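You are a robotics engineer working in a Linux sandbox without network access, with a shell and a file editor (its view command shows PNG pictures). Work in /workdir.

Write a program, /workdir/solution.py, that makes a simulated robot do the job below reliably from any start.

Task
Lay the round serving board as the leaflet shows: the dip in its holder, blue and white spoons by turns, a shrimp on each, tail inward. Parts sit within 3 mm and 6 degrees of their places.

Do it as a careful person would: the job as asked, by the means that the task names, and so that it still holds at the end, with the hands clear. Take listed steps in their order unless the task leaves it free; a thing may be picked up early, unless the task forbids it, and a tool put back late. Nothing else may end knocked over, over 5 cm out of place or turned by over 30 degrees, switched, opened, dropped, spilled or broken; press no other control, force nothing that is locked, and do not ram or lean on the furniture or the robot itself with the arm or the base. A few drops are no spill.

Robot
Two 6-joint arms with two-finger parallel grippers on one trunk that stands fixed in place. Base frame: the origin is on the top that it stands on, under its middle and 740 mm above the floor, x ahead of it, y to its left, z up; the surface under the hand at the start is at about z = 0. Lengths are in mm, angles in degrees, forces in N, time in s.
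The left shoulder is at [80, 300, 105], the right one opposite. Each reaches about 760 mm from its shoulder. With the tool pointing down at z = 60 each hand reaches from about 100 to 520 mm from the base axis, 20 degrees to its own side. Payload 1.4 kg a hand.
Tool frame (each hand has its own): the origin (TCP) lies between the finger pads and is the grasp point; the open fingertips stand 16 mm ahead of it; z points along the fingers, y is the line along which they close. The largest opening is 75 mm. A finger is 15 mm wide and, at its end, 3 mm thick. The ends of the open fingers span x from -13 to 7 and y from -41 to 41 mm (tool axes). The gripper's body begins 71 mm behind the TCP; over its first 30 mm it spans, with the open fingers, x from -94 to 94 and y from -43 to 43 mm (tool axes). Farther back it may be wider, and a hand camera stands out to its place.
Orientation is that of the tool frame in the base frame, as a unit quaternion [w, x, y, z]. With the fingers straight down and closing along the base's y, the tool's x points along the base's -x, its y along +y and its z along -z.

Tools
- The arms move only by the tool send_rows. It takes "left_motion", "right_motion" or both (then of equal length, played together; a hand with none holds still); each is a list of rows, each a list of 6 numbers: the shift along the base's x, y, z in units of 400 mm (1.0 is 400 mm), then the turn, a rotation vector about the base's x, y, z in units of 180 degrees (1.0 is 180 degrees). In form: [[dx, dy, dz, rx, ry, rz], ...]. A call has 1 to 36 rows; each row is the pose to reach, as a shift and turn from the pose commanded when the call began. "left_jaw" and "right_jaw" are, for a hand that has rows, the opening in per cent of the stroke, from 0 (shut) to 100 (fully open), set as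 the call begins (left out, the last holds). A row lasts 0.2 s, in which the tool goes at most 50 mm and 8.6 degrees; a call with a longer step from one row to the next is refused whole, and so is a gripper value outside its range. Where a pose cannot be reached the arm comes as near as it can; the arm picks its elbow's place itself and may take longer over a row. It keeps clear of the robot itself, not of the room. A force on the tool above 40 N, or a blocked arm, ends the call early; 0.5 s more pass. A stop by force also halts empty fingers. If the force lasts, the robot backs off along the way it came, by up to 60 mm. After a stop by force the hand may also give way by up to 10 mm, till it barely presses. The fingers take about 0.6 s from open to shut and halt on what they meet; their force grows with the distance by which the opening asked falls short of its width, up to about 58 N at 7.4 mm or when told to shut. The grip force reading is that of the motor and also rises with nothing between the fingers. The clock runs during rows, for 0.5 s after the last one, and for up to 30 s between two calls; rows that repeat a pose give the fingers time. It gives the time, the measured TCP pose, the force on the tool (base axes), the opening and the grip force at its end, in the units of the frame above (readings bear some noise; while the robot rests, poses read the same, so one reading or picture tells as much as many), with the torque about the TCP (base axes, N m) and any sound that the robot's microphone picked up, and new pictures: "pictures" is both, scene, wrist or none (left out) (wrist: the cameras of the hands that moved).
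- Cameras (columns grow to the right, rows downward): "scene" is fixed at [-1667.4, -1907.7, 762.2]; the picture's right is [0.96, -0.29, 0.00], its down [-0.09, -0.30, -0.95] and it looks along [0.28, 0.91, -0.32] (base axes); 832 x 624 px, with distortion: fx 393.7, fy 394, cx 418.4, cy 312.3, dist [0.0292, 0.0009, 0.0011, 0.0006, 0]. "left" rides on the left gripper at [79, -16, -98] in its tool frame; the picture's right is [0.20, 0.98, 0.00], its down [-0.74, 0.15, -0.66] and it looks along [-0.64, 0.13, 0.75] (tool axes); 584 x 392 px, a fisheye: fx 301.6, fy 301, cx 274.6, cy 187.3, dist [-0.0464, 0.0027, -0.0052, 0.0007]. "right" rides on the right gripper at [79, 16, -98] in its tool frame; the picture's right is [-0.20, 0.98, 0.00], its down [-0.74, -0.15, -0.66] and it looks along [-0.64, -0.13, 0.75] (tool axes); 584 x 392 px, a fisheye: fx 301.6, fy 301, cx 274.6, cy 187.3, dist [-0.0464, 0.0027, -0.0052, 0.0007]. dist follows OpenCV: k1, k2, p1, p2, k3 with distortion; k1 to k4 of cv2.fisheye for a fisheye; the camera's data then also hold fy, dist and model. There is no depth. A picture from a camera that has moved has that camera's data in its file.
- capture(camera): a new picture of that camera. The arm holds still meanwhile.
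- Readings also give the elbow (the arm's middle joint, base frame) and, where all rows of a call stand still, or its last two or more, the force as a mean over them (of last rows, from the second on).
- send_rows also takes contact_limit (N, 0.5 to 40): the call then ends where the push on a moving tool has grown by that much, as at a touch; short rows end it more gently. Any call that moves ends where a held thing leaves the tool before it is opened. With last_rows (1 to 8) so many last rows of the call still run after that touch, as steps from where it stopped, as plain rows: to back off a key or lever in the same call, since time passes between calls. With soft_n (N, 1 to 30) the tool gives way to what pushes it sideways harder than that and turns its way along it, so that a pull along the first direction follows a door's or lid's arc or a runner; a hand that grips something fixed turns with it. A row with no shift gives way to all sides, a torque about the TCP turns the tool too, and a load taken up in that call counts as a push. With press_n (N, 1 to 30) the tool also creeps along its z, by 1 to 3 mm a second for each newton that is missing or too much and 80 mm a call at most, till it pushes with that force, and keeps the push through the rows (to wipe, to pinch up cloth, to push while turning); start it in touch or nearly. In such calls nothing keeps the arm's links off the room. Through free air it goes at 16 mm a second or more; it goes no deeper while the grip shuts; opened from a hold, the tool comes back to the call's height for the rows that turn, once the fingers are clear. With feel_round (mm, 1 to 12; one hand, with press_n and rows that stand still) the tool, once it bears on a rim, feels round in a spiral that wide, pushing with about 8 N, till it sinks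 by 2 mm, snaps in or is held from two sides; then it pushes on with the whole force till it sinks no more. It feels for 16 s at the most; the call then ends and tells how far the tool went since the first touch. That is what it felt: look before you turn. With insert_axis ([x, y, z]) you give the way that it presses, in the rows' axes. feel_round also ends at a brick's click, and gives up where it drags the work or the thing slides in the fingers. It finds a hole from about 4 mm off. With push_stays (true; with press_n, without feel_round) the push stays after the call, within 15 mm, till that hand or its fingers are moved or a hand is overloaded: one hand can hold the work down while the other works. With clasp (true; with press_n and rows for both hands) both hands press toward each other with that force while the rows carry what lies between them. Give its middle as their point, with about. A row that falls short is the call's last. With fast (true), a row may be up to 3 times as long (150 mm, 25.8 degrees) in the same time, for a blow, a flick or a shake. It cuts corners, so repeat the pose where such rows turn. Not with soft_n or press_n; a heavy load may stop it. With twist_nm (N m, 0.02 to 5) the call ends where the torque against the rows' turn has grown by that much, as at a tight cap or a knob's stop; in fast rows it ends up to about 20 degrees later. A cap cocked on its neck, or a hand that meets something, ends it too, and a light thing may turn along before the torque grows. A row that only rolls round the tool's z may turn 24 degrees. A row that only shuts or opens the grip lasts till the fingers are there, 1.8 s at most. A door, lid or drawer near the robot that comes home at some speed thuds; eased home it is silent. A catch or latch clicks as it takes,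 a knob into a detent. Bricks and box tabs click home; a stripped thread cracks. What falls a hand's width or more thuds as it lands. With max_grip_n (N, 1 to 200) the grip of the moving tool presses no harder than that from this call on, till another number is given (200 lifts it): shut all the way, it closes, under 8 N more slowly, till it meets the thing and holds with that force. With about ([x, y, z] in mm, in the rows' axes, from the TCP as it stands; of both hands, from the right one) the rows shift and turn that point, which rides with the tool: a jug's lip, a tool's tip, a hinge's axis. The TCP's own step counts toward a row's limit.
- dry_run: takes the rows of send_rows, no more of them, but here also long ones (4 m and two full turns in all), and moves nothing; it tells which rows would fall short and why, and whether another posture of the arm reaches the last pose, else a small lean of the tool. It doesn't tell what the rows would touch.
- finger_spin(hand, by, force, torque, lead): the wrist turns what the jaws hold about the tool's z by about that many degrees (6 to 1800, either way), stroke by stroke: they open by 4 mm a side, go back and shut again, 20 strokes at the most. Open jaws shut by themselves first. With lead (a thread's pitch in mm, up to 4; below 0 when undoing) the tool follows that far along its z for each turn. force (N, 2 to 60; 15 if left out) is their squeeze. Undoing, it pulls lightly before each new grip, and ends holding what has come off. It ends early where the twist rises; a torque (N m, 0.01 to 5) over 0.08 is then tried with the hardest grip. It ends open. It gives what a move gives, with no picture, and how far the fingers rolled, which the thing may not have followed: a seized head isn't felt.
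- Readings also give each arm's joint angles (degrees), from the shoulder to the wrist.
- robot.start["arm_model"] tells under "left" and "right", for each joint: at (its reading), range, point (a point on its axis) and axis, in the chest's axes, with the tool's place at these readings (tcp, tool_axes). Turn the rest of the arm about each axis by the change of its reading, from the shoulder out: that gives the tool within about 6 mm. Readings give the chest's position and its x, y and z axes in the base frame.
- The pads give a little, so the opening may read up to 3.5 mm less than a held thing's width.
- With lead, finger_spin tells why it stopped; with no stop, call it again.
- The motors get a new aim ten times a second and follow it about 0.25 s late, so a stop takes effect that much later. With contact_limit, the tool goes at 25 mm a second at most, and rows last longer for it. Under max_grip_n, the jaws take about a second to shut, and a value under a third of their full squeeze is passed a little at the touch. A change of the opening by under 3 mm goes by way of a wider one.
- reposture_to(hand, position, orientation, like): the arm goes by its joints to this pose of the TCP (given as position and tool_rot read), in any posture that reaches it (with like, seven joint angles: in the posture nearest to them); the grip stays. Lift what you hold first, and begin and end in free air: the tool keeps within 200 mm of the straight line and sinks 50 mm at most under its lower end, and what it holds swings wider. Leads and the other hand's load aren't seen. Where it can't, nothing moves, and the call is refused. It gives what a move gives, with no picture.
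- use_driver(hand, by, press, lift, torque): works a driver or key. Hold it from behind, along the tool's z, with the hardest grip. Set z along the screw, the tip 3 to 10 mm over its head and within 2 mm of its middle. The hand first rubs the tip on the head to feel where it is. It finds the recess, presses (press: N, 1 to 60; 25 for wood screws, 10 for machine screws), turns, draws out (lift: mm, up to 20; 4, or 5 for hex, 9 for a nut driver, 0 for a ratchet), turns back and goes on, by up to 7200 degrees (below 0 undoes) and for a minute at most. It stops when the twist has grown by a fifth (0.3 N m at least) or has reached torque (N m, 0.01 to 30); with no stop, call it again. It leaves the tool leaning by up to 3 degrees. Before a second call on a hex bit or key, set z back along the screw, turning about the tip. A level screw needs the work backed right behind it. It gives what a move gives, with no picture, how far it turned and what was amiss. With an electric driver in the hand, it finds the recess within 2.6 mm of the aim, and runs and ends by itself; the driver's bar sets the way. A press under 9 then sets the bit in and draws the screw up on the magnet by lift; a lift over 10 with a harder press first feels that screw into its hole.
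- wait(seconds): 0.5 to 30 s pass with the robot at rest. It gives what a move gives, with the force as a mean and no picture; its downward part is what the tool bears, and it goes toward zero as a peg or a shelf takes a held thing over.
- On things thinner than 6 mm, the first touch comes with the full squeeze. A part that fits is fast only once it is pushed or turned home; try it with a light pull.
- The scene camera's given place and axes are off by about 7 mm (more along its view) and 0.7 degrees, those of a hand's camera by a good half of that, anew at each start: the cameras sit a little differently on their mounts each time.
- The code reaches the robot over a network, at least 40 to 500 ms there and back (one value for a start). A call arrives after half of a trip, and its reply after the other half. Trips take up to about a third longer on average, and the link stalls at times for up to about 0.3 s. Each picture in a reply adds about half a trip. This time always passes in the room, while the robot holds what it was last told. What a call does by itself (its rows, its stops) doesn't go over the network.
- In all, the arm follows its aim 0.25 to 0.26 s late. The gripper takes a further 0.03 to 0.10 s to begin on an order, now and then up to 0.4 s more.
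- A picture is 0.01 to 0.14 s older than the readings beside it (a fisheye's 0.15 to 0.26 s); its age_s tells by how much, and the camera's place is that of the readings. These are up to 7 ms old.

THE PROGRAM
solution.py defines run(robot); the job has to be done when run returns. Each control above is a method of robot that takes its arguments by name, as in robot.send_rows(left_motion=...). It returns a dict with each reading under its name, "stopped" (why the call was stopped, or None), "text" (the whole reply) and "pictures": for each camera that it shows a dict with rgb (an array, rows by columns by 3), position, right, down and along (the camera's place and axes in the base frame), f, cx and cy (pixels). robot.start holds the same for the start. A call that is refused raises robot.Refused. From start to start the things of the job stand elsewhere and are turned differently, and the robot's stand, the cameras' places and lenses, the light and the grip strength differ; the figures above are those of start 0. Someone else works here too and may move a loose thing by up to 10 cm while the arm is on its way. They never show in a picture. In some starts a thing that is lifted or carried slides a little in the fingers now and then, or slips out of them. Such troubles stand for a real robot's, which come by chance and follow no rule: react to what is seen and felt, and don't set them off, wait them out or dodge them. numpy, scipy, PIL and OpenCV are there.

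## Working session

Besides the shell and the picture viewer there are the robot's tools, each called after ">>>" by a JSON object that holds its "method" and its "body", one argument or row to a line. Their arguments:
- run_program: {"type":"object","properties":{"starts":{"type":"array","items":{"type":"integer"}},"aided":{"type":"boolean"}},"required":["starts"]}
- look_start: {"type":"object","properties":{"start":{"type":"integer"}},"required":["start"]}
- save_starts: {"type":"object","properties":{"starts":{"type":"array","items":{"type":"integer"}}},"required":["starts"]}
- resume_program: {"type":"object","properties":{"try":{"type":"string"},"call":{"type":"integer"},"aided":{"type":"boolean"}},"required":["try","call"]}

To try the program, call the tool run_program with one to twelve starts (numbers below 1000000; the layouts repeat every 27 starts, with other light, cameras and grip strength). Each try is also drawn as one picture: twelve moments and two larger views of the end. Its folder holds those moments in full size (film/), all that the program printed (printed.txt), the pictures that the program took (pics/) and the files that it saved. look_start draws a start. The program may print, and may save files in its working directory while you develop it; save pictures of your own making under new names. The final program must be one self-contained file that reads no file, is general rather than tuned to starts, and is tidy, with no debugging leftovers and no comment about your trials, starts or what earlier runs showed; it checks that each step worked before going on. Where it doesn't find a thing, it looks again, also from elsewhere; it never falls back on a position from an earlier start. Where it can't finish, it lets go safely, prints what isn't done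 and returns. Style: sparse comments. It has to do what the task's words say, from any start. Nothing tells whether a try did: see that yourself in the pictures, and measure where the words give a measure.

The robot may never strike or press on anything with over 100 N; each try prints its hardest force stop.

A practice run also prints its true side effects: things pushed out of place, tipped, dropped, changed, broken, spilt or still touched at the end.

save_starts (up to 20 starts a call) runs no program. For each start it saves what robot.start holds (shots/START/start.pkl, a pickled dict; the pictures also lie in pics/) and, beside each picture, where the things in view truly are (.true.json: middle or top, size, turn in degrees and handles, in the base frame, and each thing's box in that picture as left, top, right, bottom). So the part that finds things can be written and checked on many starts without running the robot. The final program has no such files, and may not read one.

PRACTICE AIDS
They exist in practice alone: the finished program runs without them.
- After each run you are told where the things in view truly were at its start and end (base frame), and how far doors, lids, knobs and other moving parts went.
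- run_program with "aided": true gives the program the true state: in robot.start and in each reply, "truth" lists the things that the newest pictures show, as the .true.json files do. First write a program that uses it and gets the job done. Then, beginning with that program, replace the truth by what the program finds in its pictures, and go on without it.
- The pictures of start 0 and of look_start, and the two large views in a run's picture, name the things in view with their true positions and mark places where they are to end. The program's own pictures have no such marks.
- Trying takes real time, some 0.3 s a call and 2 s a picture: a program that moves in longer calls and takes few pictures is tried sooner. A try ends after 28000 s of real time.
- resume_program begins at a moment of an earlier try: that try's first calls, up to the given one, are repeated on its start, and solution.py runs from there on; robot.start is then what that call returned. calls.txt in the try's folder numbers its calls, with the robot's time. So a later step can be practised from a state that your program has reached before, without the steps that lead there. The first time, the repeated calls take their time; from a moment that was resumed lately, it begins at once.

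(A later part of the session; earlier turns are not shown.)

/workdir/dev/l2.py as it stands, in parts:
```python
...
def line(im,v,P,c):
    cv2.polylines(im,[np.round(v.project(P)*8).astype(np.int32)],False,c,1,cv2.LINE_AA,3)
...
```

>>> {"method": "run_program", "body": {
  "starts": [2000,2002,2003,2005,2007,2009,2011,2012,2013,2015,2018,2022]
}}

```text
start 2000: the program ran to its end; ended at 1283 s after 541 calls; force stops 0; side effects: none; picture: runs/040_start2000/film.png
truly, at the start (base frame, mm): round serving board middle [317.0, -366.0, 12.0], turned -87.0 degrees; baked kataifi shrimp middle [173.0, -667.0, 18.0], turned -99.0 degrees; white tasting spoon middle [168.0, 64.0, 17.0], turned -147.0 degrees; baked kataifi shrimp middle [146.0, -767.0, 18.0], turned 16.0 degrees; blue tasting spoon middle [273.0, -110.0, 17.0], turned 99.0 degrees; baked kataifi shrimp middle [287.0, -746.0, 18.0], turned 179.0 degrees; white tasting spoon middle [298.0, 32.0, 17.0], turned -63.0 degrees; baked kataifi shrimp middle [239.0, -816.0, 18.0], turned -174.0 degrees; blue tasting spoon middle [371.0, -116.0, 17.0], turned 97.0 degrees; baked kataifi shrimp middle [429.0, -565.0, 14.0], turned -123.0 degrees; white tasting spoon middle [479.0, 31.0, 17.0], turned -81.0 degrees; baked kataifi shrimp middle [479.0, -721.0, 14.0], turned -62.0 degrees; copper dip holder middle [458.0, -102.0, 14.0], turned -161.0 degrees; pepper dip cup middle [65.0, -508.0, 21.0], turned 12.0 degrees; brass crank middle [367.0, 338.0, 17.0], turned -78.0 degrees; domed brass lid middle [240.0, 350.0, 12.0], turned -90.0 degrees
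truly, at the end (base frame, mm): round serving board middle [317.0, -366.0, 12.0], turned -87.0 degrees; blue tasting spoon middle [207.0, -310.0, 34.0], turned 154.0 degrees; baked kataifi shrimp middle [247.0, -413.0, 41.0], turned -148.0 degrees; white tasting spoon middle [213.0, -434.0, 34.0], turned -146.0 degrees; baked kataifi shrimp middle [241.0, -327.0, 41.0], turned 153.0 degrees; blue tasting spoon middle [324.0, -490.0, 34.0], turned -87.0 degrees; baked kataifi shrimp middle [312.0, -281.0, 41.0], turned 93.0 degrees; white tasting spoon middle [427.0, -422.0, 34.0], turned -27.0 degrees; baked kataifi shrimp middle [392.0, -405.0, 41.0], turned -28.0 degrees; blue tasting spoon middle [422.0, -298.0, 34.0], turned 33.0 degrees; baked kataifi shrimp middle [389.0, -320.0, 41.0], turned 33.0 degrees; white tasting spoon middle [311.0, -242.0, 34.0], turned 93.0 degrees; baked kataifi shrimp middle [321.0, -450.0, 41.0], turned -85.0 degrees; copper dip holder middle [316.0, -366.0, 31.0], turned 142.0 degrees; pepper dip cup middle [317.0, -367.0, 49.0], turned -149.0 degrees; aluminium oven tray middle [219.0, -728.0, 6.0], turned -104.0 degrees

start 2002: the program ran to its end; ended at 977 s after 526 calls; force stops 0; side effects: none; picture: runs/040_start2002/film.png
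truly, at the start (base frame, mm): round serving board middle [264.0, -376.0, 12.0], turned -93.0 degrees; blue tasting spoon middle [95.0, -127.0, 17.0], turned -34.0 degrees; baked kataifi shrimp middle [250.0, -588.0, 18.0], turned -92.0 degrees; white tasting spoon middle [207.0, 23.0, 17.0], turned 91.0 degrees; baked kataifi shrimp middle [80.0, -775.0, 14.0], turned 121.0 degrees; blue tasting spoon middle [263.0, -123.0, 17.0], turned -89.0 degrees; baked kataifi shrimp middle [291.0, -659.0, 18.0], turned -129.0 degrees; white tasting spoon middle [318.0, 81.0, 17.0], turned 72.0 degrees; baked kataifi shrimp middle [211.0, -710.0, 18.0], turned -32.0 degrees; blue tasting spoon middle [356.0, -125.0, 17.0], turned 81.0 degrees; baked kataifi shrimp middle [338.0, -690.0, 18.0], turned -121.0 degrees; white tasting spoon middle [451.0, 67.0, 17.0], turned -34.0 degrees; baked kataifi shrimp middle [269.0, -798.0, 18.0], turned 145.0 degrees; copper dip holder middle [474.0, -77.0, 14.0], turned 75.0 degrees; pepper dip cup middle [473.0, -642.0, 21.0], turned -145.0 degrees; brass crank middle [367.0, 338.0, 17.0], turned -78.0 degrees
truly, at the end (base frame, mm): round serving board middle [268.0, -375.0, 12.0], turned -93.0 degrees; blue tasting spoon middle [159.0, -431.0, 34.0], turned -152.0 degrees; baked kataifi shrimp middle [343.0, -336.0, 41.0], turned 27.0 degrees; white tasting spoon middle [263.0, -499.0, 34.0], turned -93.0 degrees; baked kataifi shrimp middle [197.0, -329.0, 41.0], turned 147.0 degrees; white tasting spoon middle [378.0, -319.0, 34.0], turned 27.0 degrees; baked kataifi shrimp middle [340.0, -420.0, 41.0], turned -32.0 degrees; blue tasting spoon middle [374.0, -443.0, 34.0], turned -33.0 degrees; baked kataifi shrimp middle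 [264.0, -460.0, 41.0], turned -93.0 degrees; white tasting spoon middle [165.0, -308.0, 34.0], turned 147.0 degrees; baked kataifi shrimp middle [191.0, -414.0, 41.0], turned -152.0 degrees; copper dip holder middle [268.0, -375.0, 31.0], turned 42.0 degrees; pepper dip cup middle [269.0, -375.0, 49.0], turned -148.0 degrees; flanged mill foot middle [290.0, 610.0, 26.0], turned -90.0 degrees; aluminium oven tray middle [263.0, -699.0, 6.0], turned -123.0 degrees; steel spindle middle [300.0, 760.0, 84.0], turned -90.0 degrees

start 2003: the program ran to its end; ended at 1522 s after 624 calls; force stops 0; side effects: none; picture: runs/040_start2003/film.png
truly, at the start (base frame, mm): round serving board middle [306.0, 225.0, 12.0], turned -84.0 degrees; blue tasting spoon middle [72.0, 434.0, 17.0], turned -151.0 degrees; baked kataifi shrimp middle [132.0, -75.0, 14.0], turned 15.0 degrees; white tasting spoon middle [143.0, 661.0, 17.0], turned 32.0 degrees; baked kataifi shrimp middle [8.0, -149.0, 14.0], turned 6.0 degrees; blue tasting spoon middle [271.0, 494.0, 17.0], turned -98.0 degrees; baked kataifi shrimp middle [311.0, -113.0, 18.0], turned 92.0 degrees; white tasting spoon middle [308.0, 607.0, 17.0], turned -6.0 degrees; baked kataifi shrimp middle [208.0, -276.0, 14.0], turned -79.0 degrees; blue tasting spoon middle [349.0, 503.0, 17.0], turned 87.0 degrees; baked kataifi shrimp middle [384.0, -30.0, 18.0], turned -75.0 degrees; white tasting spoon middle [520.0, 708.0, 17.0], turned -37.0 degrees; baked kataifi shrimp middle [400.0, -163.0, 18.0], turned 87.0 degrees; copper dip holder middle [455.0, 447.0, 14.0], turned -94.0 degrees; pepper dip cup middle [560.0, -31.0, 21.0], turned -113.0 degrees; aluminium oven tray middle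 [313.0, -82.0, 6.0], turned -83.0 degrees
truly, at the end (base frame, mm): round serving board middle [315.0, 222.0, 12.0], turned -84.0 degrees; blue tasting spoon middle [215.0, 148.0, 34.0], turned -143.0 degrees; baked kataifi shrimp middle [236.0, 256.0, 41.0], turned 156.0 degrees; white tasting spoon middle [328.0, 101.0, 34.0], turned -84.0 degrees; baked kataifi shrimp middle [324.0, 139.0, 41.0], turned -84.0 degrees; blue tasting spoon middle [300.0, 346.0, 34.0], turned 97.0 degrees; baked kataifi shrimp middle [246.0, 170.0, 41.0], turned -144.0 degrees; white tasting spoon middle [413.0, 295.0, 34.0], turned 36.0 degrees; baked kataifi shrimp middle [383.0, 272.0, 41.0], turned 36.0 degrees; blue tasting spoon middle [428.0, 172.0, 34.0], turned -24.0 degrees; baked kataifi shrimp middle [393.0, 189.0, 41.0], turned -23.0 degrees; white tasting spoon middle [200.0, 271.0, 34.0], turned 156.0 degrees; baked kataifi shrimp middle [304.0, 307.0, 41.0], turned 96.0 degrees; copper dip holder middle [314.0, 221.0, 31.0], turned 19.0 degrees; pepper dip cup middle [314.0, 222.0, 49.0], turned -77.0 degrees; spacer sleeve middle [85.0, -585.0, 31.0], turned -90.0 degrees

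start 2005: the program ran to its end; ended at 1215 s after 589 calls; force stops 0; side effects: pm leaflet was pushed out of place; picture: runs/040_start2005/film.png
truly, at the start (base frame, mm): round serving board middle [275.0, -377.0, 12.0], turned -87.0 degrees; blue tasting spoon middle [184.0, -155.0, 17.0], turned -159.0 degrees; baked kataifi shrimp middle [45.0, -536.0, 14.0], turned -132.0 degrees; white tasting spoon middle [190.0, 118.0, 17.0], turned -161.0 degrees; baked kataifi shrimp middle [66.0, -693.0, 14.0], turned -99.0 degrees; blue tasting spoon middle [303.0, -104.0, 17.0], turned 88.0 degrees; baked kataifi shrimp middle [286.0, -646.0, 18.0], turned -96.0 degrees; white tasting spoon middle [292.0, 41.0, 17.0], turned 92.0 degrees; baked kataifi shrimp middle [284.0, -742.0, 18.0], turned -87.0 degrees; blue tasting spoon middle [404.0, -153.0, 17.0], turned 85.0 degrees; baked kataifi shrimp middle [259.0, -553.0, 14.0], turned -171.0 degrees; white tasting spoon middle [428.0, -8.0, 17.0], turned -160.0 degrees; baked kataifi shrimp middle [357.0, -723.0, 18.0], turned 82.0 degrees; copper dip holder middle [485.0, -149.0, 14.0], turned -162.0 degrees; pepper dip cup middle [450.0, -621.0, 21.0], turned -121.0 degrees; brass crank middle [367.0, 338.0, 17.0], turned -78.0 degrees
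truly, at the end (base frame, mm): round serving board middle [294.0, -375.0, 12.0], turned -87.0 degrees; blue tasting spoon middle [183.0, -319.0, 34.0], turned 154.0 degrees; white tasting spoon middle [190.0, -444.0, 34.0], turned -146.0 degrees; baked kataifi shrimp middle [365.0, -328.0, 41.0], turned 33.0 degrees; blue tasting spoon middle [301.0, -499.0, 34.0], turned -88.0 degrees; baked kataifi shrimp middle [368.0, -412.0, 41.0], turned -27.0 degrees; white tasting spoon middle [403.0, -429.0, 34.0], turned -27.0 degrees; blue tasting spoon middle [397.0, -307.0, 34.0], turned 33.0 degrees; baked kataifi shrimp middle [299.0, -460.0, 41.0], turned -87.0 degrees; white tasting spoon middle [286.0, -251.0, 34.0], turned 93.0 degrees; copper dip holder middle [293.0, -375.0, 31.0], turned 128.0 degrees; pepper dip cup middle [294.0, -376.0, 49.0], turned -103.0 degrees; flanged mill foot middle [290.0, 610.0, 26.0], turned -90.0 degrees; brass barrel middle [300.0, 460.0, 50.0], turned -90.0 degrees; aluminium oven tray middle [285.0, -695.0, 6.0], turned -90.0 degrees; steel spindle middle [300.0, 760.0, 84.0], turned -90.0 degrees

start 2007: the program ran to its end; ended at 962 s after 490 calls; force stops 0; side effects: none; picture: runs/040_start2007/film.png
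truly, at the start (base frame, mm): round serving board middle [279.0, -77.0, 12.0], turned -88.0 degrees; blue tasting spoon middle [65.0, 110.0, 17.0], turned -100.0 degrees; baked kataifi shrimp middle [308.0, -258.0, 14.0], turned 158.0 degrees; white tasting spoon middle [205.0, 319.0, 17.0], turned 112.0 degrees; baked kataifi shrimp middle [198.0, -394.0, 18.0], turned -71.0 degrees; blue tasting spoon middle [234.0, 164.0, 17.0], turned 78.0 degrees; baked kataifi shrimp middle [267.0, -377.0, 18.0], turned -103.0 degrees; white tasting spoon middle [295.0, 373.0, 17.0], turned 95.0 degrees; baked kataifi shrimp middle [253.0, -472.0, 18.0], turned -94.0 degrees; blue tasting spoon middle [364.0, 194.0, 17.0], turned -91.0 degrees; baked kataifi shrimp middle [323.0, -384.0, 18.0], turned -95.0 degrees; white tasting spoon middle [473.0, 335.0, 17.0], turned 69.0 degrees; baked kataifi shrimp middle [424.0, -363.0, 14.0], turned -83.0 degrees; copper dip holder middle [481.0, 190.0, 14.0], turned -127.0 degrees; pepper dip cup middle [444.0, -274.0, 21.0], turned -94.0 degrees; aluminium oven tray middle [259.0, -425.0, 6.0], turned -97.0 degrees
truly, at the end (base frame, mm): round serving board middle [279.0, -77.0, 12.0], turned -88.0 degrees; blue tasting spoon middle [282.0, -201.0, 34.0], turned -88.0 degrees; baked kataifi shrimp middle [206.0, -122.0, 41.0], turned -148.0 degrees; white tasting spoon middle [174.0, -143.0, 34.0], turned -148.0 degrees; baked kataifi shrimp middle [203.0, -37.0, 41.0], turned 152.0 degrees; blue tasting spoon middle [169.0, -19.0, 34.0], turned 152.0 degrees; baked kataifi shrimp middle [281.0, -161.0, 41.0], turned -89.0 degrees; white tasting spoon middle [274.0, 47.0, 34.0], turned 92.0 degrees; baked kataifi shrimp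 middle [277.0, 7.0, 41.0], turned 92.0 degrees; blue tasting spoon middle [383.0, -11.0, 34.0], turned 32.0 degrees; baked kataifi shrimp middle [350.0, -32.0, 41.0], turned 32.0 degrees; white tasting spoon middle [387.0, -134.0, 34.0], turned -27.0 degrees; baked kataifi shrimp middle [352.0, -117.0, 41.0], turned -28.0 degrees; copper dip holder middle [279.0, -77.0, 31.0], turned -169.0 degrees; pepper dip cup middle [279.0, -77.0, 49.0], turned 89.0 degrees; domed brass lid middle [240.0, 650.0, 12.0], turned -90.0 degrees

start 2009: the program ran to its end; ended at 1044 s after 516 calls; force stops 0; side effects: none; picture: runs/040_start2009/film.png
truly, at the start (base frame, mm): round serving board middle [264.0, -362.0, 12.0], turned -86.0 degrees; blue tasting spoon middle [96.0, -136.0, 17.0], turned 56.0 degrees; baked kataifi shrimp middle [102.0, -602.0, 18.0], turned -14.0 degrees; white tasting spoon middle [152.0, 33.0, 17.0], turned 14.0 degrees; baked kataifi shrimp middle [133.0, -756.0, 18.0], turned -23.0 degrees; blue tasting spoon middle [260.0, -125.0, 17.0], turned -113.0 degrees; baked kataifi shrimp middle [222.0, -618.0, 18.0], turned 32.0 degrees; white tasting spoon middle [261.0, 56.0, 17.0], turned 92.0 degrees; baked kataifi shrimp middle [202.0, -715.0, 18.0], turned -79.0 degrees; blue tasting spoon middle [391.0, -122.0, 17.0], turned 96.0 degrees; baked kataifi shrimp middle [419.0, -702.0, 14.0], turned 83.0 degrees; white tasting spoon middle [374.0, 89.0, 17.0], turned -10.0 degrees; baked kataifi shrimp middle [321.0, -753.0, 14.0], turned 23.0 degrees; copper dip holder middle [474.0, -77.0, 14.0], turned 32.0 degrees; pepper dip cup middle [404.0, -571.0, 21.0], turned 28.0 degrees; brass crank middle [367.0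, 338.0, 17.0], turned -78.0 degrees
truly, at the end (base frame, mm): round serving board middle [282.0, -360.0, 12.0], turned -86.0 degrees; blue tasting spoon middle [291.0, -483.0, 34.0], turned -85.0 degrees; baked kataifi shrimp middle [204.0, -323.0, 41.0], turned 154.0 degrees; white tasting spoon middle [180.0, -429.0, 34.0], turned -148.0 degrees; baked kataifi shrimp middle [352.0, -312.0, 41.0], turned 34.0 degrees; blue tasting spoon middle [170.0, -306.0, 34.0], turned 154.0 degrees; baked kataifi shrimp middle [289.0, -444.0, 41.0], turned -86.0 degrees; white tasting spoon middle [392.0, -414.0, 34.0], turned -25.0 degrees; baked kataifi shrimp middle [357.0, -397.0, 41.0], turned -26.0 degrees; blue tasting spoon middle [384.0, -291.0, 34.0], turned 34.0 degrees; baked kataifi shrimp middle [212.0, -408.0, 41.0], turned -146.0 degrees; white tasting spoon middle [273.0, -237.0, 34.0], turned 95.0 degrees; baked kataifi shrimp middle [276.0, -275.0, 41.0], turned 94.0 degrees; copper dip holder middle [281.0, -360.0, 31.0], turned -8.0 degrees; pepper dip cup middle [281.0, -359.0, 49.0], turned -74.0 degrees; aluminium oven tray middle [196.0, -668.0, 6.0], turned -82.0 degrees

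start 2011: the program ran to its end; ended at 945 s after 480 calls; force stops 0; side effects: none; picture: runs/040_start2011/film.png
truly, at the start (base frame, mm): round serving board middle [270.0, 128.0, 12.0], turned 180.0 degrees; blue tasting spoon middle [180.0, 399.0, 17.0], turned 155.0 degrees; white tasting spoon middle [126.0, 585.0, 17.0], turned -46.0 degrees; baked kataifi shrimp middle [223.0, -207.0, 18.0], turned -94.0 degrees; blue tasting spoon middle [304.0, 368.0, 17.0], turned 92.0 degrees; baked kataifi shrimp middle [282.0, -112.0, 18.0], turned -96.0 degrees; white tasting spoon middle [278.0, 561.0, 17.0], turned 66.0 degrees; baked kataifi shrimp middle [324.0, -386.0, 14.0], turned -151.0 degrees; blue tasting spoon middle [394.0, 355.0, 17.0], turned 98.0 degrees; baked kataifi shrimp middle [438.0, -203.0, 14.0], turned -37.0 degrees; white tasting spoon middle [408.0, 567.0, 17.0], turned 72.0 degrees; baked kataifi shrimp middle [485.0, -331.0, 14.0], turned -112.0 degrees; copper dip holder middle [497.0, 425.0, 14.0], turned -165.0 degrees; pepper dip cup middle [534.0, -152.0, 21.0], turned -100.0 degrees; aluminium oven tray middle [281.0, -160.0, 6.0], turned -90.0 degrees; leaflet middle [557.0, 137.0, 133.0], turned -95.0 degrees
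truly, at the end (base frame, mm): round serving board middle [270.0, 128.0, 12.0], turned 180.0 degrees; blue tasting spoon middle [208.0, 236.0, 34.0], turned 119.0 degrees; baked kataifi shrimp middle [312.0, 201.0, 41.0], turned 59.0 degrees; white tasting spoon middle [146.0, 128.0, 34.0], turned 180.0 degrees; baked kataifi shrimp middle [186.0, 128.0, 41.0], turned -180.0 degrees; blue tasting spoon middle [208.0, 21.0, 34.0], turned -120.0 degrees; baked kataifi shrimp middle [355.0, 128.0, 41.0], turned -2.0 degrees; white tasting spoon middle [332.0, 234.0, 34.0], turned 60.0 degrees; baked kataifi shrimp middle [227.0, 55.0, 41.0], turned -120.0 degrees; blue tasting spoon middle [393.0, 128.0, 34.0], turned -1.0 degrees; baked kataifi shrimp middle [228.0, 201.0, 41.0], turned 121.0 degrees; white tasting spoon middle [331.0, 21.0, 34.0], turned -60.0 degrees; baked kataifi shrimp middle [312.0, 54.0, 41.0], turned -61.0 degrees; copper dip holder middle [270.0, 127.0, 31.0], turned 135.0 degrees; pepper dip cup middle [270.0, 126.0, 49.0], turned -176.0 degrees; spacer sleeve middle [125.0, -630.0, 31.0], turned -90.0 degrees

start 2012: the program ran to its end; ended at 1094 s after 574 calls; force stops 0; side effects: none; picture: runs/040_start2012/film.png
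truly, at the start (base frame, mm): round serving board middle [319.0, -254.0, 12.0], turned -92.0 degrees; blue tasting spoon middle [81.0, -151.0, 17.0], turned 82.0 degrees; baked kataifi shrimp middle [307.0, -447.0, 14.0], turned 59.0 degrees; white tasting spoon middle [168.0, 88.0, 17.0], turned -27.0 degrees; baked kataifi shrimp middle [218.0, -661.0, 18.0], turned -92.0 degrees; blue tasting spoon middle [204.0, -37.0, 17.0], turned -79.0 degrees; baked kataifi shrimp middle [271.0, -588.0, 18.0], turned 179.0 degrees; white tasting spoon middle [288.0, 104.0, 17.0], turned 79.0 degrees; baked kataifi shrimp middle [274.0, -658.0, 18.0], turned -85.0 degrees; blue tasting spoon middle [379.0, -31.0, 17.0], turned 91.0 degrees; baked kataifi shrimp middle [421.0, -590.0, 14.0], turned 101.0 degrees; white tasting spoon middle [401.0, 220.0, 17.0], turned 76.0 degrees; baked kataifi shrimp middle [333.0, -656.0, 18.0], turned -91.0 degrees; copper dip holder middle [457.0, 77.0, 14.0], turned -120.0 degrees; pepper dip cup middle [437.0, -448.0, 21.0], turned 177.0 degrees; brass crank middle [367.0, 438.0, 17.0], turned -78.0 degrees
truly, at the end (base frame, mm): round serving board middle [319.0, -254.0, 12.0], turned -92.0 degrees; blue tasting spoon middle [314.0, -378.0, 34.0], turned -92.0 degrees; baked kataifi shrimp middle [248.0, -209.0, 41.0], turned 148.0 degrees; white tasting spoon middle [211.0, -314.0, 34.0], turned -151.0 degrees; baked kataifi shrimp middle [322.0, -169.0, 41.0], turned 88.0 degrees; blue tasting spoon middle [214.0, -188.0, 34.0], turned 148.0 degrees; baked kataifi shrimp middle [244.0, -295.0, 41.0], turned -152.0 degrees; white tasting spoon middle [424.0, -318.0, 34.0], turned -31.0 degrees; baked kataifi shrimp middle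 [393.0, -214.0, 41.0], turned 28.0 degrees; blue tasting spoon middle [427.0, -196.0, 34.0], turned 28.0 degrees; baked kataifi shrimp middle [315.0, -339.0, 41.0], turned -91.0 degrees; white tasting spoon middle [323.0, -129.0, 34.0], turned 88.0 degrees; baked kataifi shrimp middle [390.0, -298.0, 41.0], turned -32.0 degrees; copper dip holder middle [320.0, -255.0, 31.0], turned -29.0 degrees; pepper dip cup middle [320.0, -255.0, 49.0], turned -18.0 degrees; aluminium oven tray middle [273.0, -611.0, 6.0], turned -88.0 degrees

start 2013: the program ran to its end; ended at 991 s after 498 calls; force stops 0; side effects: none; picture: runs/040_start2013/film.png
truly, at the start (base frame, mm): round serving board middle [296.0, -367.0, 12.0], turned -91.0 degrees; blue tasting spoon middle [166.0, -133.0, 17.0], turned -53.0 degrees; baked kataifi shrimp middle [71.0, -527.0, 14.0], turned -114.0 degrees; white tasting spoon middle [159.0, 57.0, 17.0], turned 120.0 degrees; baked kataifi shrimp middle [190.0, -737.0, 18.0], turned -92.0 degrees; blue tasting spoon middle [287.0, -141.0, 17.0], turned 76.0 degrees; baked kataifi shrimp middle [194.0, -546.0, 14.0], turned 20.0 degrees; white tasting spoon middle [269.0, 7.0, 17.0], turned 77.0 degrees; baked kataifi shrimp middle [269.0, -733.0, 18.0], turned -121.0 degrees; blue tasting spoon middle [377.0, -100.0, 17.0], turned 90.0 degrees; baked kataifi shrimp middle [367.0, -694.0, 18.0], turned -126.0 degrees; white tasting spoon middle [446.0, 6.0, 17.0], turned -86.0 degrees; baked kataifi shrimp middle [287.0, -807.0, 18.0], turned -119.0 degrees; copper dip holder middle [445.0, -131.0, 14.0], turned -91.0 degrees; pepper dip cup middle [500.0, -698.0, 21.0], turned 19.0 degrees; brass crank middle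 [367.0, 338.0, 17.0], turned -78.0 degrees
truly, at the end (base frame, mm): round serving board middle [296.0, -367.0, 12.0], turned -91.0 degrees; blue tasting spoon middle [187.0, -427.0, 34.0], turned -151.0 degrees; baked kataifi shrimp middle [221.0, -408.0, 41.0], turned -151.0 degrees; white tasting spoon middle [293.0, -491.0, 34.0], turned -91.0 degrees; baked kataifi shrimp middle [369.0, -326.0, 41.0], turned 28.0 degrees; blue tasting spoon middle [297.0, -244.0, 34.0], turned 89.0 degrees; baked kataifi shrimp middle [223.0, -323.0, 41.0], turned 149.0 degrees; white tasting spoon middle [404.0, -308.0, 34.0], turned 29.0 degrees; baked kataifi shrimp middle [297.0, -283.0, 41.0], turned 88.0 degrees; blue tasting spoon middle [401.0, -432.0, 34.0], turned -32.0 degrees; baked kataifi shrimp middle [294.0, -452.0, 41.0], turned -91.0 degrees; white tasting spoon middle [189.0, -303.0, 34.0], turned 148.0 degrees; baked kataifi shrimp middle [369.0, -411.0, 41.0], turned -32.0 degrees; copper dip holder middle [295.0, -367.0, 31.0], turned -135.0 degrees; pepper dip cup middle [295.0, -366.0, 49.0], turned 23.0 degrees; flanged mill foot middle [290.0, 610.0, 26.0], turned -90.0 degrees

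start 2015: the program ran to its end; ended at 1001 s after 497 calls; force stops 0; side effects: none; picture: runs/040_start2015/film.png
truly, at the start (base frame, mm): round serving board middle [321.0, -66.0, 12.0], turned 180.0 degrees; blue tasting spoon middle [192.0, 153.0, 17.0], turned 113.0 degrees; baked kataifi shrimp middle [228.0, -289.0, 18.0], turned -84.0 degrees; white tasting spoon middle [170.0, 424.0, 17.0], turned 104.0 degrees; baked kataifi shrimp middle [133.0, -383.0, 14.0], turned -150.0 degrees; blue tasting spoon middle [296.0, 288.0, 17.0], turned 86.0 degrees; baked kataifi shrimp middle [288.0, -288.0, 18.0], turned -95.0 degrees; white tasting spoon middle [457.0, 488.0, 17.0], turned 125.0 degrees; baked kataifi shrimp middle [299.0, -513.0, 14.0], turned 7.0 degrees; blue tasting spoon middle [374.0, 152.0, 17.0], turned 98.0 degrees; baked kataifi shrimp middle [344.0, -287.0, 18.0], turned -87.0 degrees; white tasting spoon middle [474.0, 358.0, 17.0], turned -26.0 degrees; baked kataifi shrimp middle [314.0, -371.0, 18.0], turned 14.0 degrees; copper dip holder middle [485.0, 241.0, 14.0], turned -70.0 degrees; pepper dip cup middle [479.0, -387.0, 21.0], turned 106.0 degrees; aluminium oven tray middle [288.0, -337.0, 6.0], turned -89.0 degrees
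truly, at the end (base frame, mm): round serving board middle [321.0, -66.0, 12.0], turned 180.0 degrees; blue tasting spoon middle [383.0, -174.0, 34.0], turned -60.0 degrees; baked kataifi shrimp middle [236.0, -65.0, 41.0], turned 179.0 degrees; white tasting spoon middle [260.0, 42.0, 34.0], turned 119.0 degrees; blue tasting spoon middle [198.0, -65.0, 34.0], turned 179.0 degrees; baked kataifi shrimp middle [278.0, -140.0, 41.0], turned -120.0 degrees; white tasting spoon middle [259.0, -173.0, 34.0], turned -120.0 degrees; baked kataifi shrimp middle [279.0, 8.0, 41.0], turned 119.0 degrees; blue tasting spoon middle [383.0, 42.0, 34.0], turned 59.0 degrees; baked kataifi shrimp middle [364.0, -139.0, 41.0], turned -61.0 degrees; white tasting spoon middle [444.0, -66.0, 34.0], turned 1.0 degrees; baked kataifi shrimp middle [404.0, -66.0, 41.0], turned -1.0 degrees; copper dip holder middle [321.0, -65.0, 31.0], turned -115.0 degrees; pepper dip cup middle [322.0, -66.0, 49.0], turned 156.0 degrees; spacer sleeve middle [125.0, -780.0, 31.0], turned -90.0 degrees; spacer sleeve middle [85.0, -835.0, 31.0], turned -90.0 degrees

start 2018: the program ran to its end; ended at 1119 s after 526 calls; force stops 0; side effects: none; picture: runs/040_start2018/film.png
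truly, at the start (base frame, mm): round serving board middle [300.0, 221.0, 12.0], turned -93.0 degrees; blue tasting spoon middle [153.0, 448.0, 17.0], turned 45.0 degrees; baked kataifi shrimp middle [201.0, -11.0, 14.0], turned -130.0 degrees; white tasting spoon middle [91.0, 659.0, 17.0], turned -78.0 degrees; baked kataifi shrimp middle [103.0, -44.0, 14.0], turned -70.0 degrees; blue tasting spoon middle [275.0, 478.0, 17.0], turned -69.0 degrees; baked kataifi shrimp middle [366.0, -30.0, 18.0], turned 173.0 degrees; white tasting spoon middle [231.0, 672.0, 17.0], turned 131.0 degrees; baked kataifi shrimp middle [371.0, -147.0, 18.0], turned 109.0 degrees; blue tasting spoon middle [366.0, 478.0, 17.0], turned 79.0 degrees; baked kataifi shrimp middle [431.0, -51.0, 18.0], turned -89.0 degrees; white tasting spoon middle [426.0, 592.0, 17.0], turned -10.0 degrees; baked kataifi shrimp middle [431.0, -147.0, 18.0], turned -94.0 degrees; copper dip holder middle [454.0, 472.0, 14.0], turned -94.0 degrees; pepper dip cup middle [586.0, -7.0, 21.0], turned -41.0 degrees; aluminium oven tray middle [373.0, -99.0, 6.0], turned -91.0 degrees
truly, at the end (base frame, mm): round serving board middle [300.0, 221.0, 12.0], turned -93.0 degrees; blue tasting spoon middle [294.0, 97.0, 34.0], turned -93.0 degrees; baked kataifi shrimp middle [228.0, 268.0, 41.0], turned 147.0 degrees; white tasting spoon middle [189.0, 165.0, 34.0], turned -153.0 degrees; baked kataifi shrimp middle [375.0, 260.0, 41.0], turned 27.0 degrees; blue tasting spoon middle [195.0, 288.0, 34.0], turned 147.0 degrees; baked kataifi shrimp middle [304.0, 306.0, 41.0], turned 87.0 degrees; white tasting spoon middle [305.0, 345.0, 34.0], turned 87.0 degrees; baked kataifi shrimp middle [296.0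, 136.0, 41.0], turned -93.0 degrees; blue tasting spoon middle [409.0, 278.0, 34.0], turned 27.0 degrees; baked kataifi shrimp middle [370.0, 175.0, 41.0], turned -33.0 degrees; white tasting spoon middle [403.0, 154.0, 34.0], turned -33.0 degrees; baked kataifi shrimp middle [224.0, 183.0, 41.0], turned -154.0 degrees; copper dip holder middle [299.0, 220.0, 31.0], turned -155.0 degrees; pepper dip cup middle [300.0, 221.0, 49.0], turned -13.0 degrees; spacer sleeve middle [85.0, -585.0, 31.0], turned -90.0 degrees

start 2022: the program ran to its end; ended at 1240 s after 571 calls; force stops 0; side effects: none; picture: runs/040_start2022/film.png
truly, at the start (base frame, mm): round serving board middle [303.0, 252.0, 12.0], turned -87.0 degrees; blue tasting spoon middle [184.0, 460.0, 17.0], turned 14.0 degrees; baked kataifi shrimp middle [214.0, -44.0, 18.0], turned 49.0 degrees; white tasting spoon middle [73.0, 571.0, 17.0], turned -93.0 degrees; baked kataifi shrimp middle [229.0, -277.0, 14.0], turned -7.0 degrees; blue tasting spoon middle [295.0, 491.0, 17.0], turned 85.0 degrees; baked kataifi shrimp middle [286.0, -46.0, 18.0], turned -96.0 degrees; white tasting spoon middle [221.0, 595.0, 17.0], turned 84.0 degrees; baked kataifi shrimp middle [279.0, -157.0, 18.0], turned -63.0 degrees; blue tasting spoon middle [396.0, 485.0, 17.0], turned 108.0 degrees; baked kataifi shrimp middle [343.0, -46.0, 18.0], turned -88.0 degrees; white tasting spoon middle [493.0, 661.0, 17.0], turned 65.0 degrees; baked kataifi shrimp middle [551.0, -57.0, 14.0], turned -13.0 degrees; copper dip holder middle [490.0, 524.0, 14.0], turned -150.0 degrees; pepper dip cup middle [307.0, 56.0, 21.0], turned -6.0 degrees; aluminium oven tray middle [285.0, -95.0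, 6.0], turned -90.0 degrees
truly, at the end (base frame, mm): round serving board middle [311.0, 253.0, 12.0], turned -87.0 degrees; blue tasting spoon middle [318.0, 130.0, 34.0], turned -86.0 degrees; baked kataifi shrimp middle [240.0, 207.0, 41.0], turned -147.0 degrees; white tasting spoon middle [207.0, 185.0, 34.0], turned -147.0 degrees; baked kataifi shrimp middle [234.0, 291.0, 41.0], turned 154.0 degrees; blue tasting spoon middle [415.0, 321.0, 34.0], turned 33.0 degrees; baked kataifi shrimp middle [306.0, 338.0, 41.0], turned 93.0 degrees; white tasting spoon middle [303.0, 377.0, 34.0], turned 94.0 degrees; baked kataifi shrimp middle [381.0, 300.0, 41.0], turned 32.0 degrees; blue tasting spoon middle [200.0, 308.0, 34.0], turned 153.0 degrees; baked kataifi shrimp middle [316.0, 170.0, 41.0], turned -87.0 degrees; white tasting spoon middle [421.0, 198.0, 34.0], turned -26.0 degrees; baked kataifi shrimp middle [387.0, 216.0, 41.0], turned -26.0 degrees; copper dip holder middle [310.0, 253.0, 31.0], turned -25.0 degrees; pepper dip cup middle [310.0, 253.0, 49.0], turned 101.0 degrees; spacer sleeve middle [85.0, -585.0, 31.0], turned -90.0 degrees
```

```bash
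cd /workdir; for d in runs/040_*; do echo "== $d: $(grep -c reposture $d/calls.txt) repost"; cat $d/printed.txt | cut -c1-300; done
```

```text
== runs/040_start2000: 1 repost
== runs/040_start2002: 0 repost
== runs/040_start2003: 0 repost
== runs/040_start2005: 0 repost
== runs/040_start2007: 0 repost
== runs/040_start2009: 0 repost
== runs/040_start2011: 0 repost
== runs/040_start2012: 1 repost
== runs/040_start2013: 0 repost
== runs/040_start2015: 0 repost
== runs/040_start2018: 0 repost
== runs/040_start2022: 0 repost
```

View /workdir/runs/040_start2005/film.png

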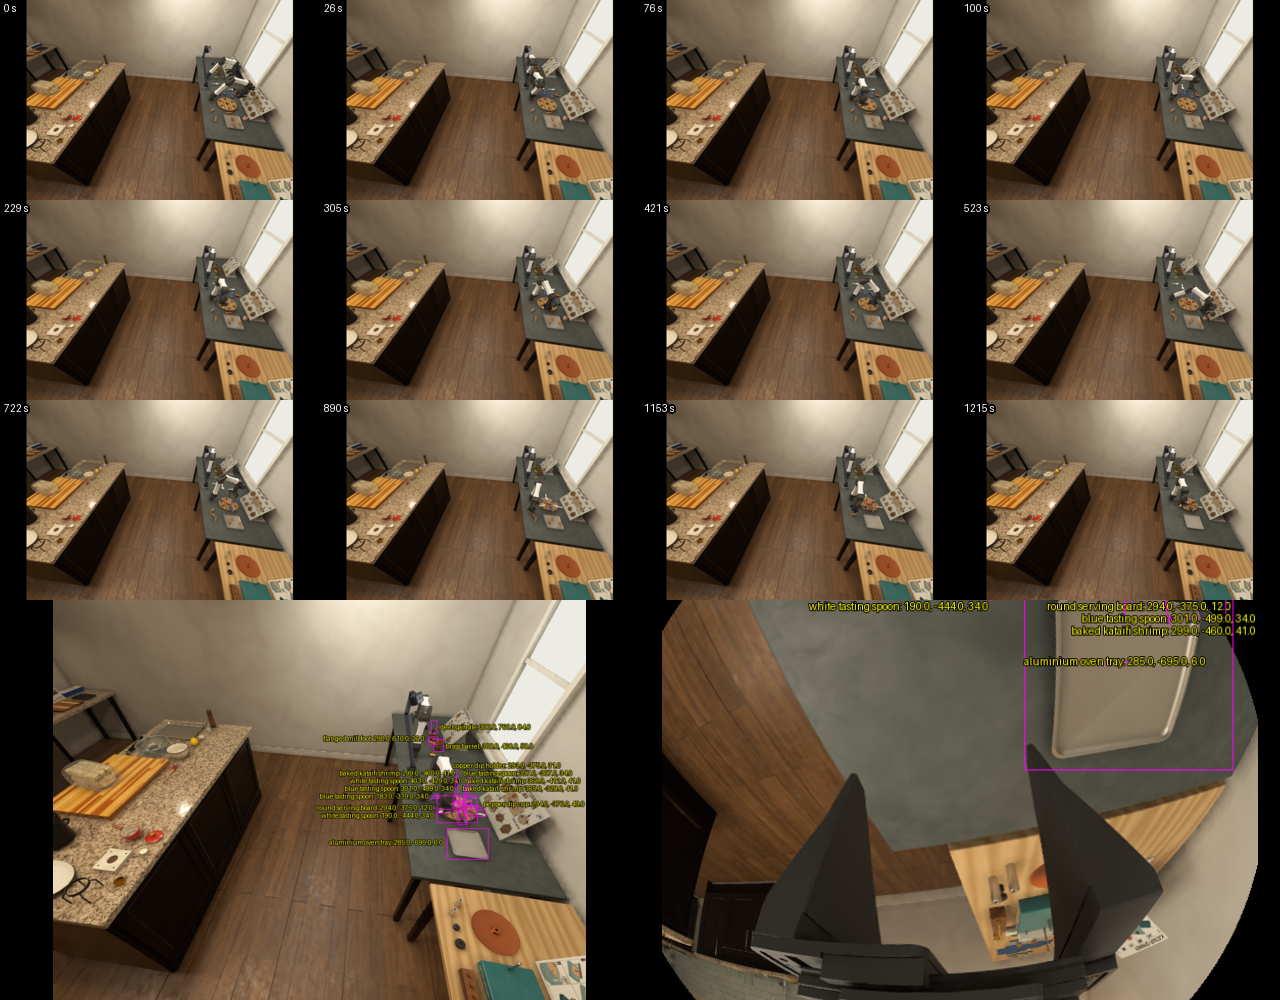

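```bash
cd /workdir; ls runs/040_start2005/film; ls runs/040_start2005/pics | tail -8; python - <<'E'
import cv2,glob,numpy as np
fs=sorted(glob.glob('runs/040_start2005/film/*.png'))
out=[]
for f in fs:
    im=cv2.imread(f); print(f,im.shape)
    if im.shape[1]<800: continue
    c=im[130:330,520:760]
    c=cv2.resize(c,None,fx=1.6,fy=1.6,interpolation=cv2.INTER_CUBIC)
    cv2.putText(c,f.split('/')[-1],(5,15),0,0.5,(0,0,255),1)
    out.append(c)
out=out[:12]
cv2.imwrite('/tmp/m.png',np.vstack([np.hstack(out[i:i+4]) for i in range(0,12,4)]))
E
```

```text
00_0s.png
01_26s.png
02_76s.png
03_100s.png
04_229s.png
05_305s.png
06_421s.png
07_523s.png
08_722s.png
09_890s.png
10_1153s.png
11_1215s.png
631_right.json
631_right.png
633_right.json
633_right.png
635_right.json
635_right.png
637_right.json
637_right.png
runs/040_start2005/film/00_0s.png (400, 640, 3)
runs/040_start2005/film/01_26s.png (400, 640, 3)
runs/040_start2005/film/02_76s.png (400, 640, 3)
runs/040_start2005/film/03_100s.png (400, 640, 3)
runs/040_start2005/film/04_229s.png (400, 640, 3)
runs/040_start2005/film/05_305s.png (400, 640, 3)
runs/040_start2005/film/06_421s.png (400, 640, 3)
runs/040_start2005/film/07_523s.png (400, 640, 3)
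runs/040_start2005/film/08_722s.png (400, 640, 3)
runs/040_start2005/film/09_890s.png (400, 640, 3)
runs/040_start2005/film/10_1153s.png (400, 640, 3)
runs/040_start2005/film/11_1215s.png (400, 640, 3)Traceback (most recent call last):
  File "<stdin>", line 12, in <module>
    return _nx.concatenate(arrs, 1, dtype=dtype, casting=casting)
           ~~~~~~~~~~~~~~~^^^^^^^^^^^^^^^^^^^^^^^^^^^^^^^^^^^^^^^
ValueError: need at least one array to concatenate
```

```bash
cd /workdir; python - <<'E'
import cv2,glob,numpy as np
fs=sorted(glob.glob('runs/040_start2005/film/*.png'))
out=[]
for f in fs:
    im=cv2.imread(f)
    c=im[80:240,390:560]
    c=cv2.resize(c,None,fx=2.4,fy=2.4,interpolation=cv2.INTER_CUBIC)
    cv2.putText(c,f.split('/')[-1],(5,15),0,0.5,(0,0,255),1)
    out.append(c)
out=out[:12]
cv2.imwrite('/tmp/m.png',np.vstack([np.hstack(out[i:i+4]) for i in range(0,12,4)]))
E
grep -n left runs/040_start2005/calls.txt | cut -c1-160 | head -20; wc -l src/*
```

```text
   105 src/10_geometry.py
    88 src/20_kinematics.py
   160 src/30_arm.py
   118 src/40_shapes.py
   463 src/50_vision.py
   219 src/60_plan.py
   241 src/70_scene.py
   669 src/80_job.py
  2063 total
```

View /tmp/m.png

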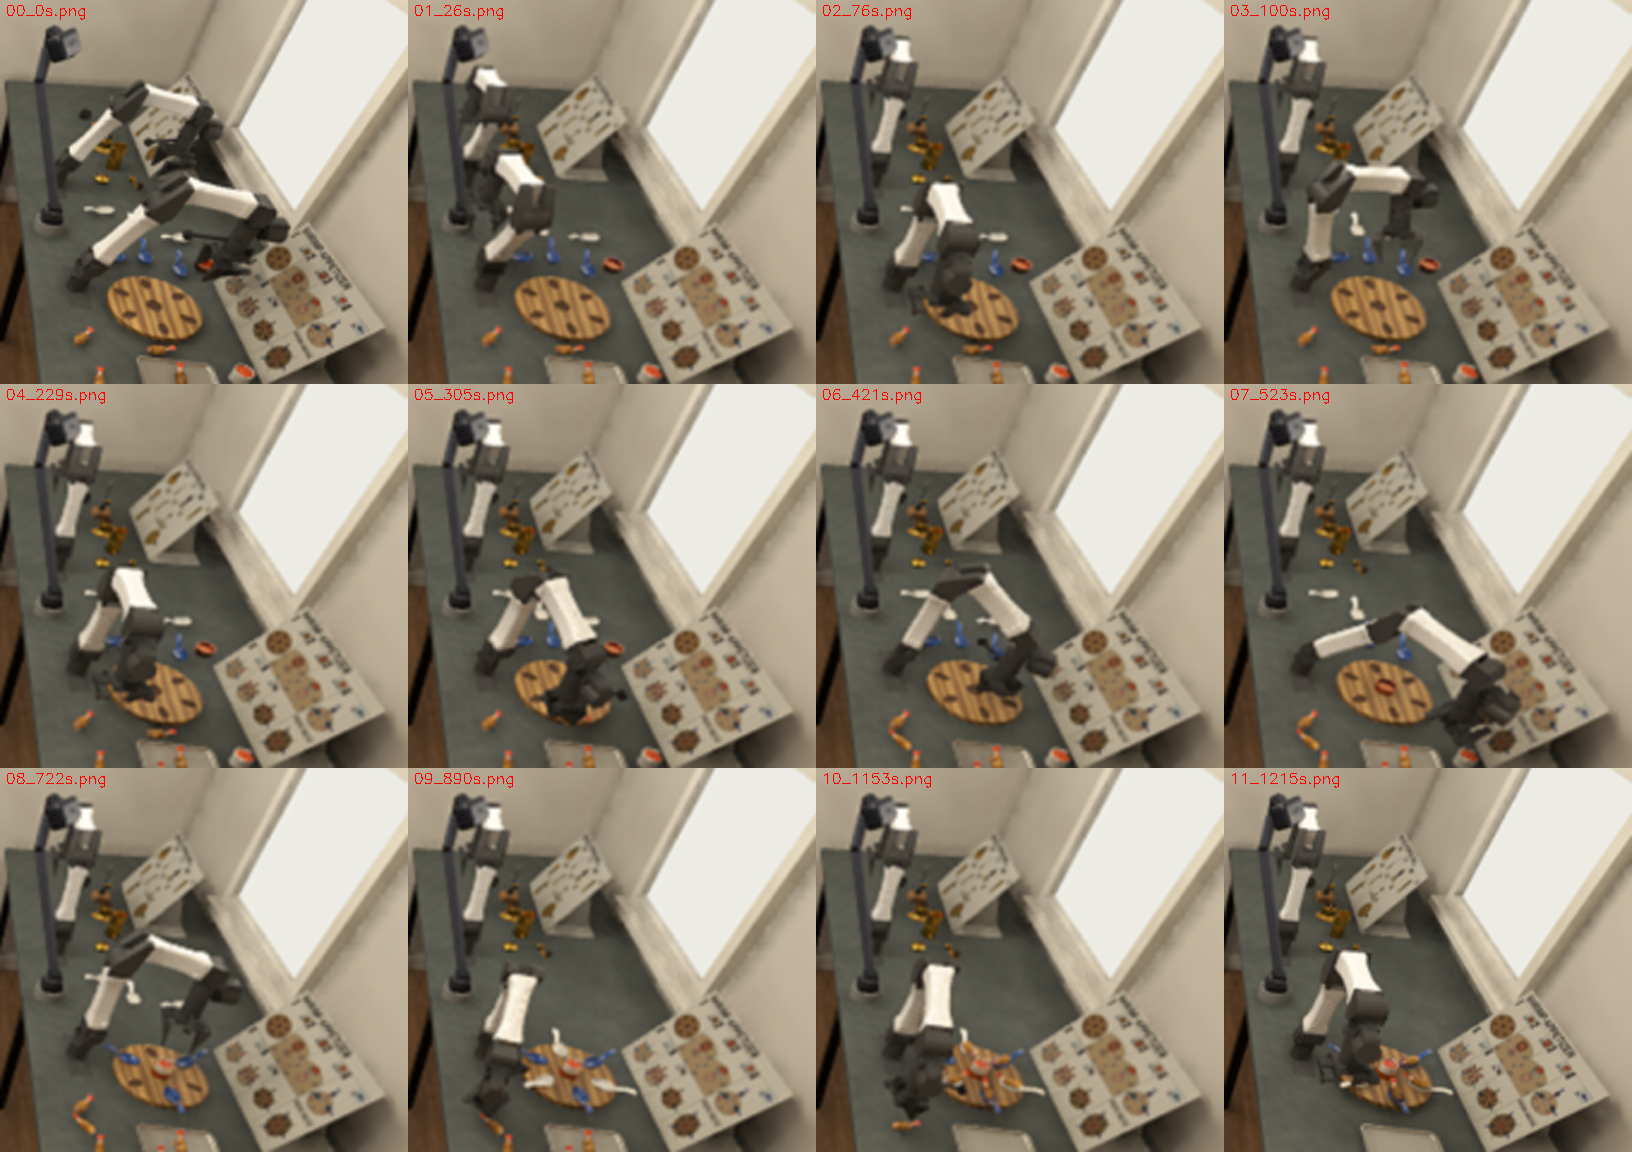

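```bash
cd /workdir; python - <<'E'
import cv2,glob,numpy as np
fs=sorted(glob.glob('runs/040_start2005/film/*.png'))
out=[]
for f in fs:
    im=cv2.imread(f)
    c=im[100:165,430:495]
    c=cv2.resize(c,None,fx=6,fy=6,interpolation=cv2.INTER_CUBIC)
    for k in range(0,390,60):
        cv2.line(c,(k,0),(k,390),(255,0,0),1); cv2.line(c,(0,k),(390,k),(255,0,0),1)
    cv2.putText(c,f.split('/')[-1],(5,15),0,0.5,(0,0,255),1)
    out.append(c)
out=out[:12]
cv2.imwrite('/tmp/m.png',np.vstack([np.hstack(out[i:i+4]) for i in range(0,12,4)]))
E
head -40 runs/040_start2005/calls.txt | cut -c1-200; ls runs/040_start2005/pics | grep -v json | grep -v right | tr '\n' ' '
```

```text
1 2.5 s send_rows
2 5.3 s send_rows
3 7.5 s send_rows
4 10.0 s send_rows
5 13.2 s send_rows
6 16.3 s send_rows
7 19.7 s send_rows
8 22.8 s send_rows
9 26.0 s send_rows
10 28.5 s send_rows
11 30.7 s send_rows
12 35.6 s send_rows
13 44.9 s send_rows
14 45.8 s send_rows
15 48.0 s send_rows
16 48.8 s send_rows
17 50.8 s send_rows
18 51.6 s send_rows
19 53.4 s send_rows
20 54.4 s send_rows
21 56.1 s send_rows
22 57.0 s send_rows
23 58.6 s send_rows
24 59.4 s send_rows
25 65.1 s send_rows
26 66.0 s send_rows
27 67.6 s send_rows
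28 68.4 s send_rows
29 76.0 s send_rows
30 78.3 s send_rows
31 79.2 s send_rows
32 80.8 s send_rows
33 81.6 s send_rows
34 83.4 s send_rows
35 84.3 s send_rows
36 86.0 s send_rows
37 86.9 s send_rows
38 89.5 s send_rows
39 90.3 s send_rows
40 93.0 s send_rows
000_left.png 000_scene.png 001_left.png 002_left.png 004_left.png 005_left.png 006_left.png 008_left.png 009_left.png 011_left.png 012_left.png 014_left.png 015_left.png 020_left.png 022_left.png 025_left.png 027_left.png 030_left.png 032_left.png 035_left.png 037_left.png 084_left.png 088_left.png 091_left.png 093_left.png 
```

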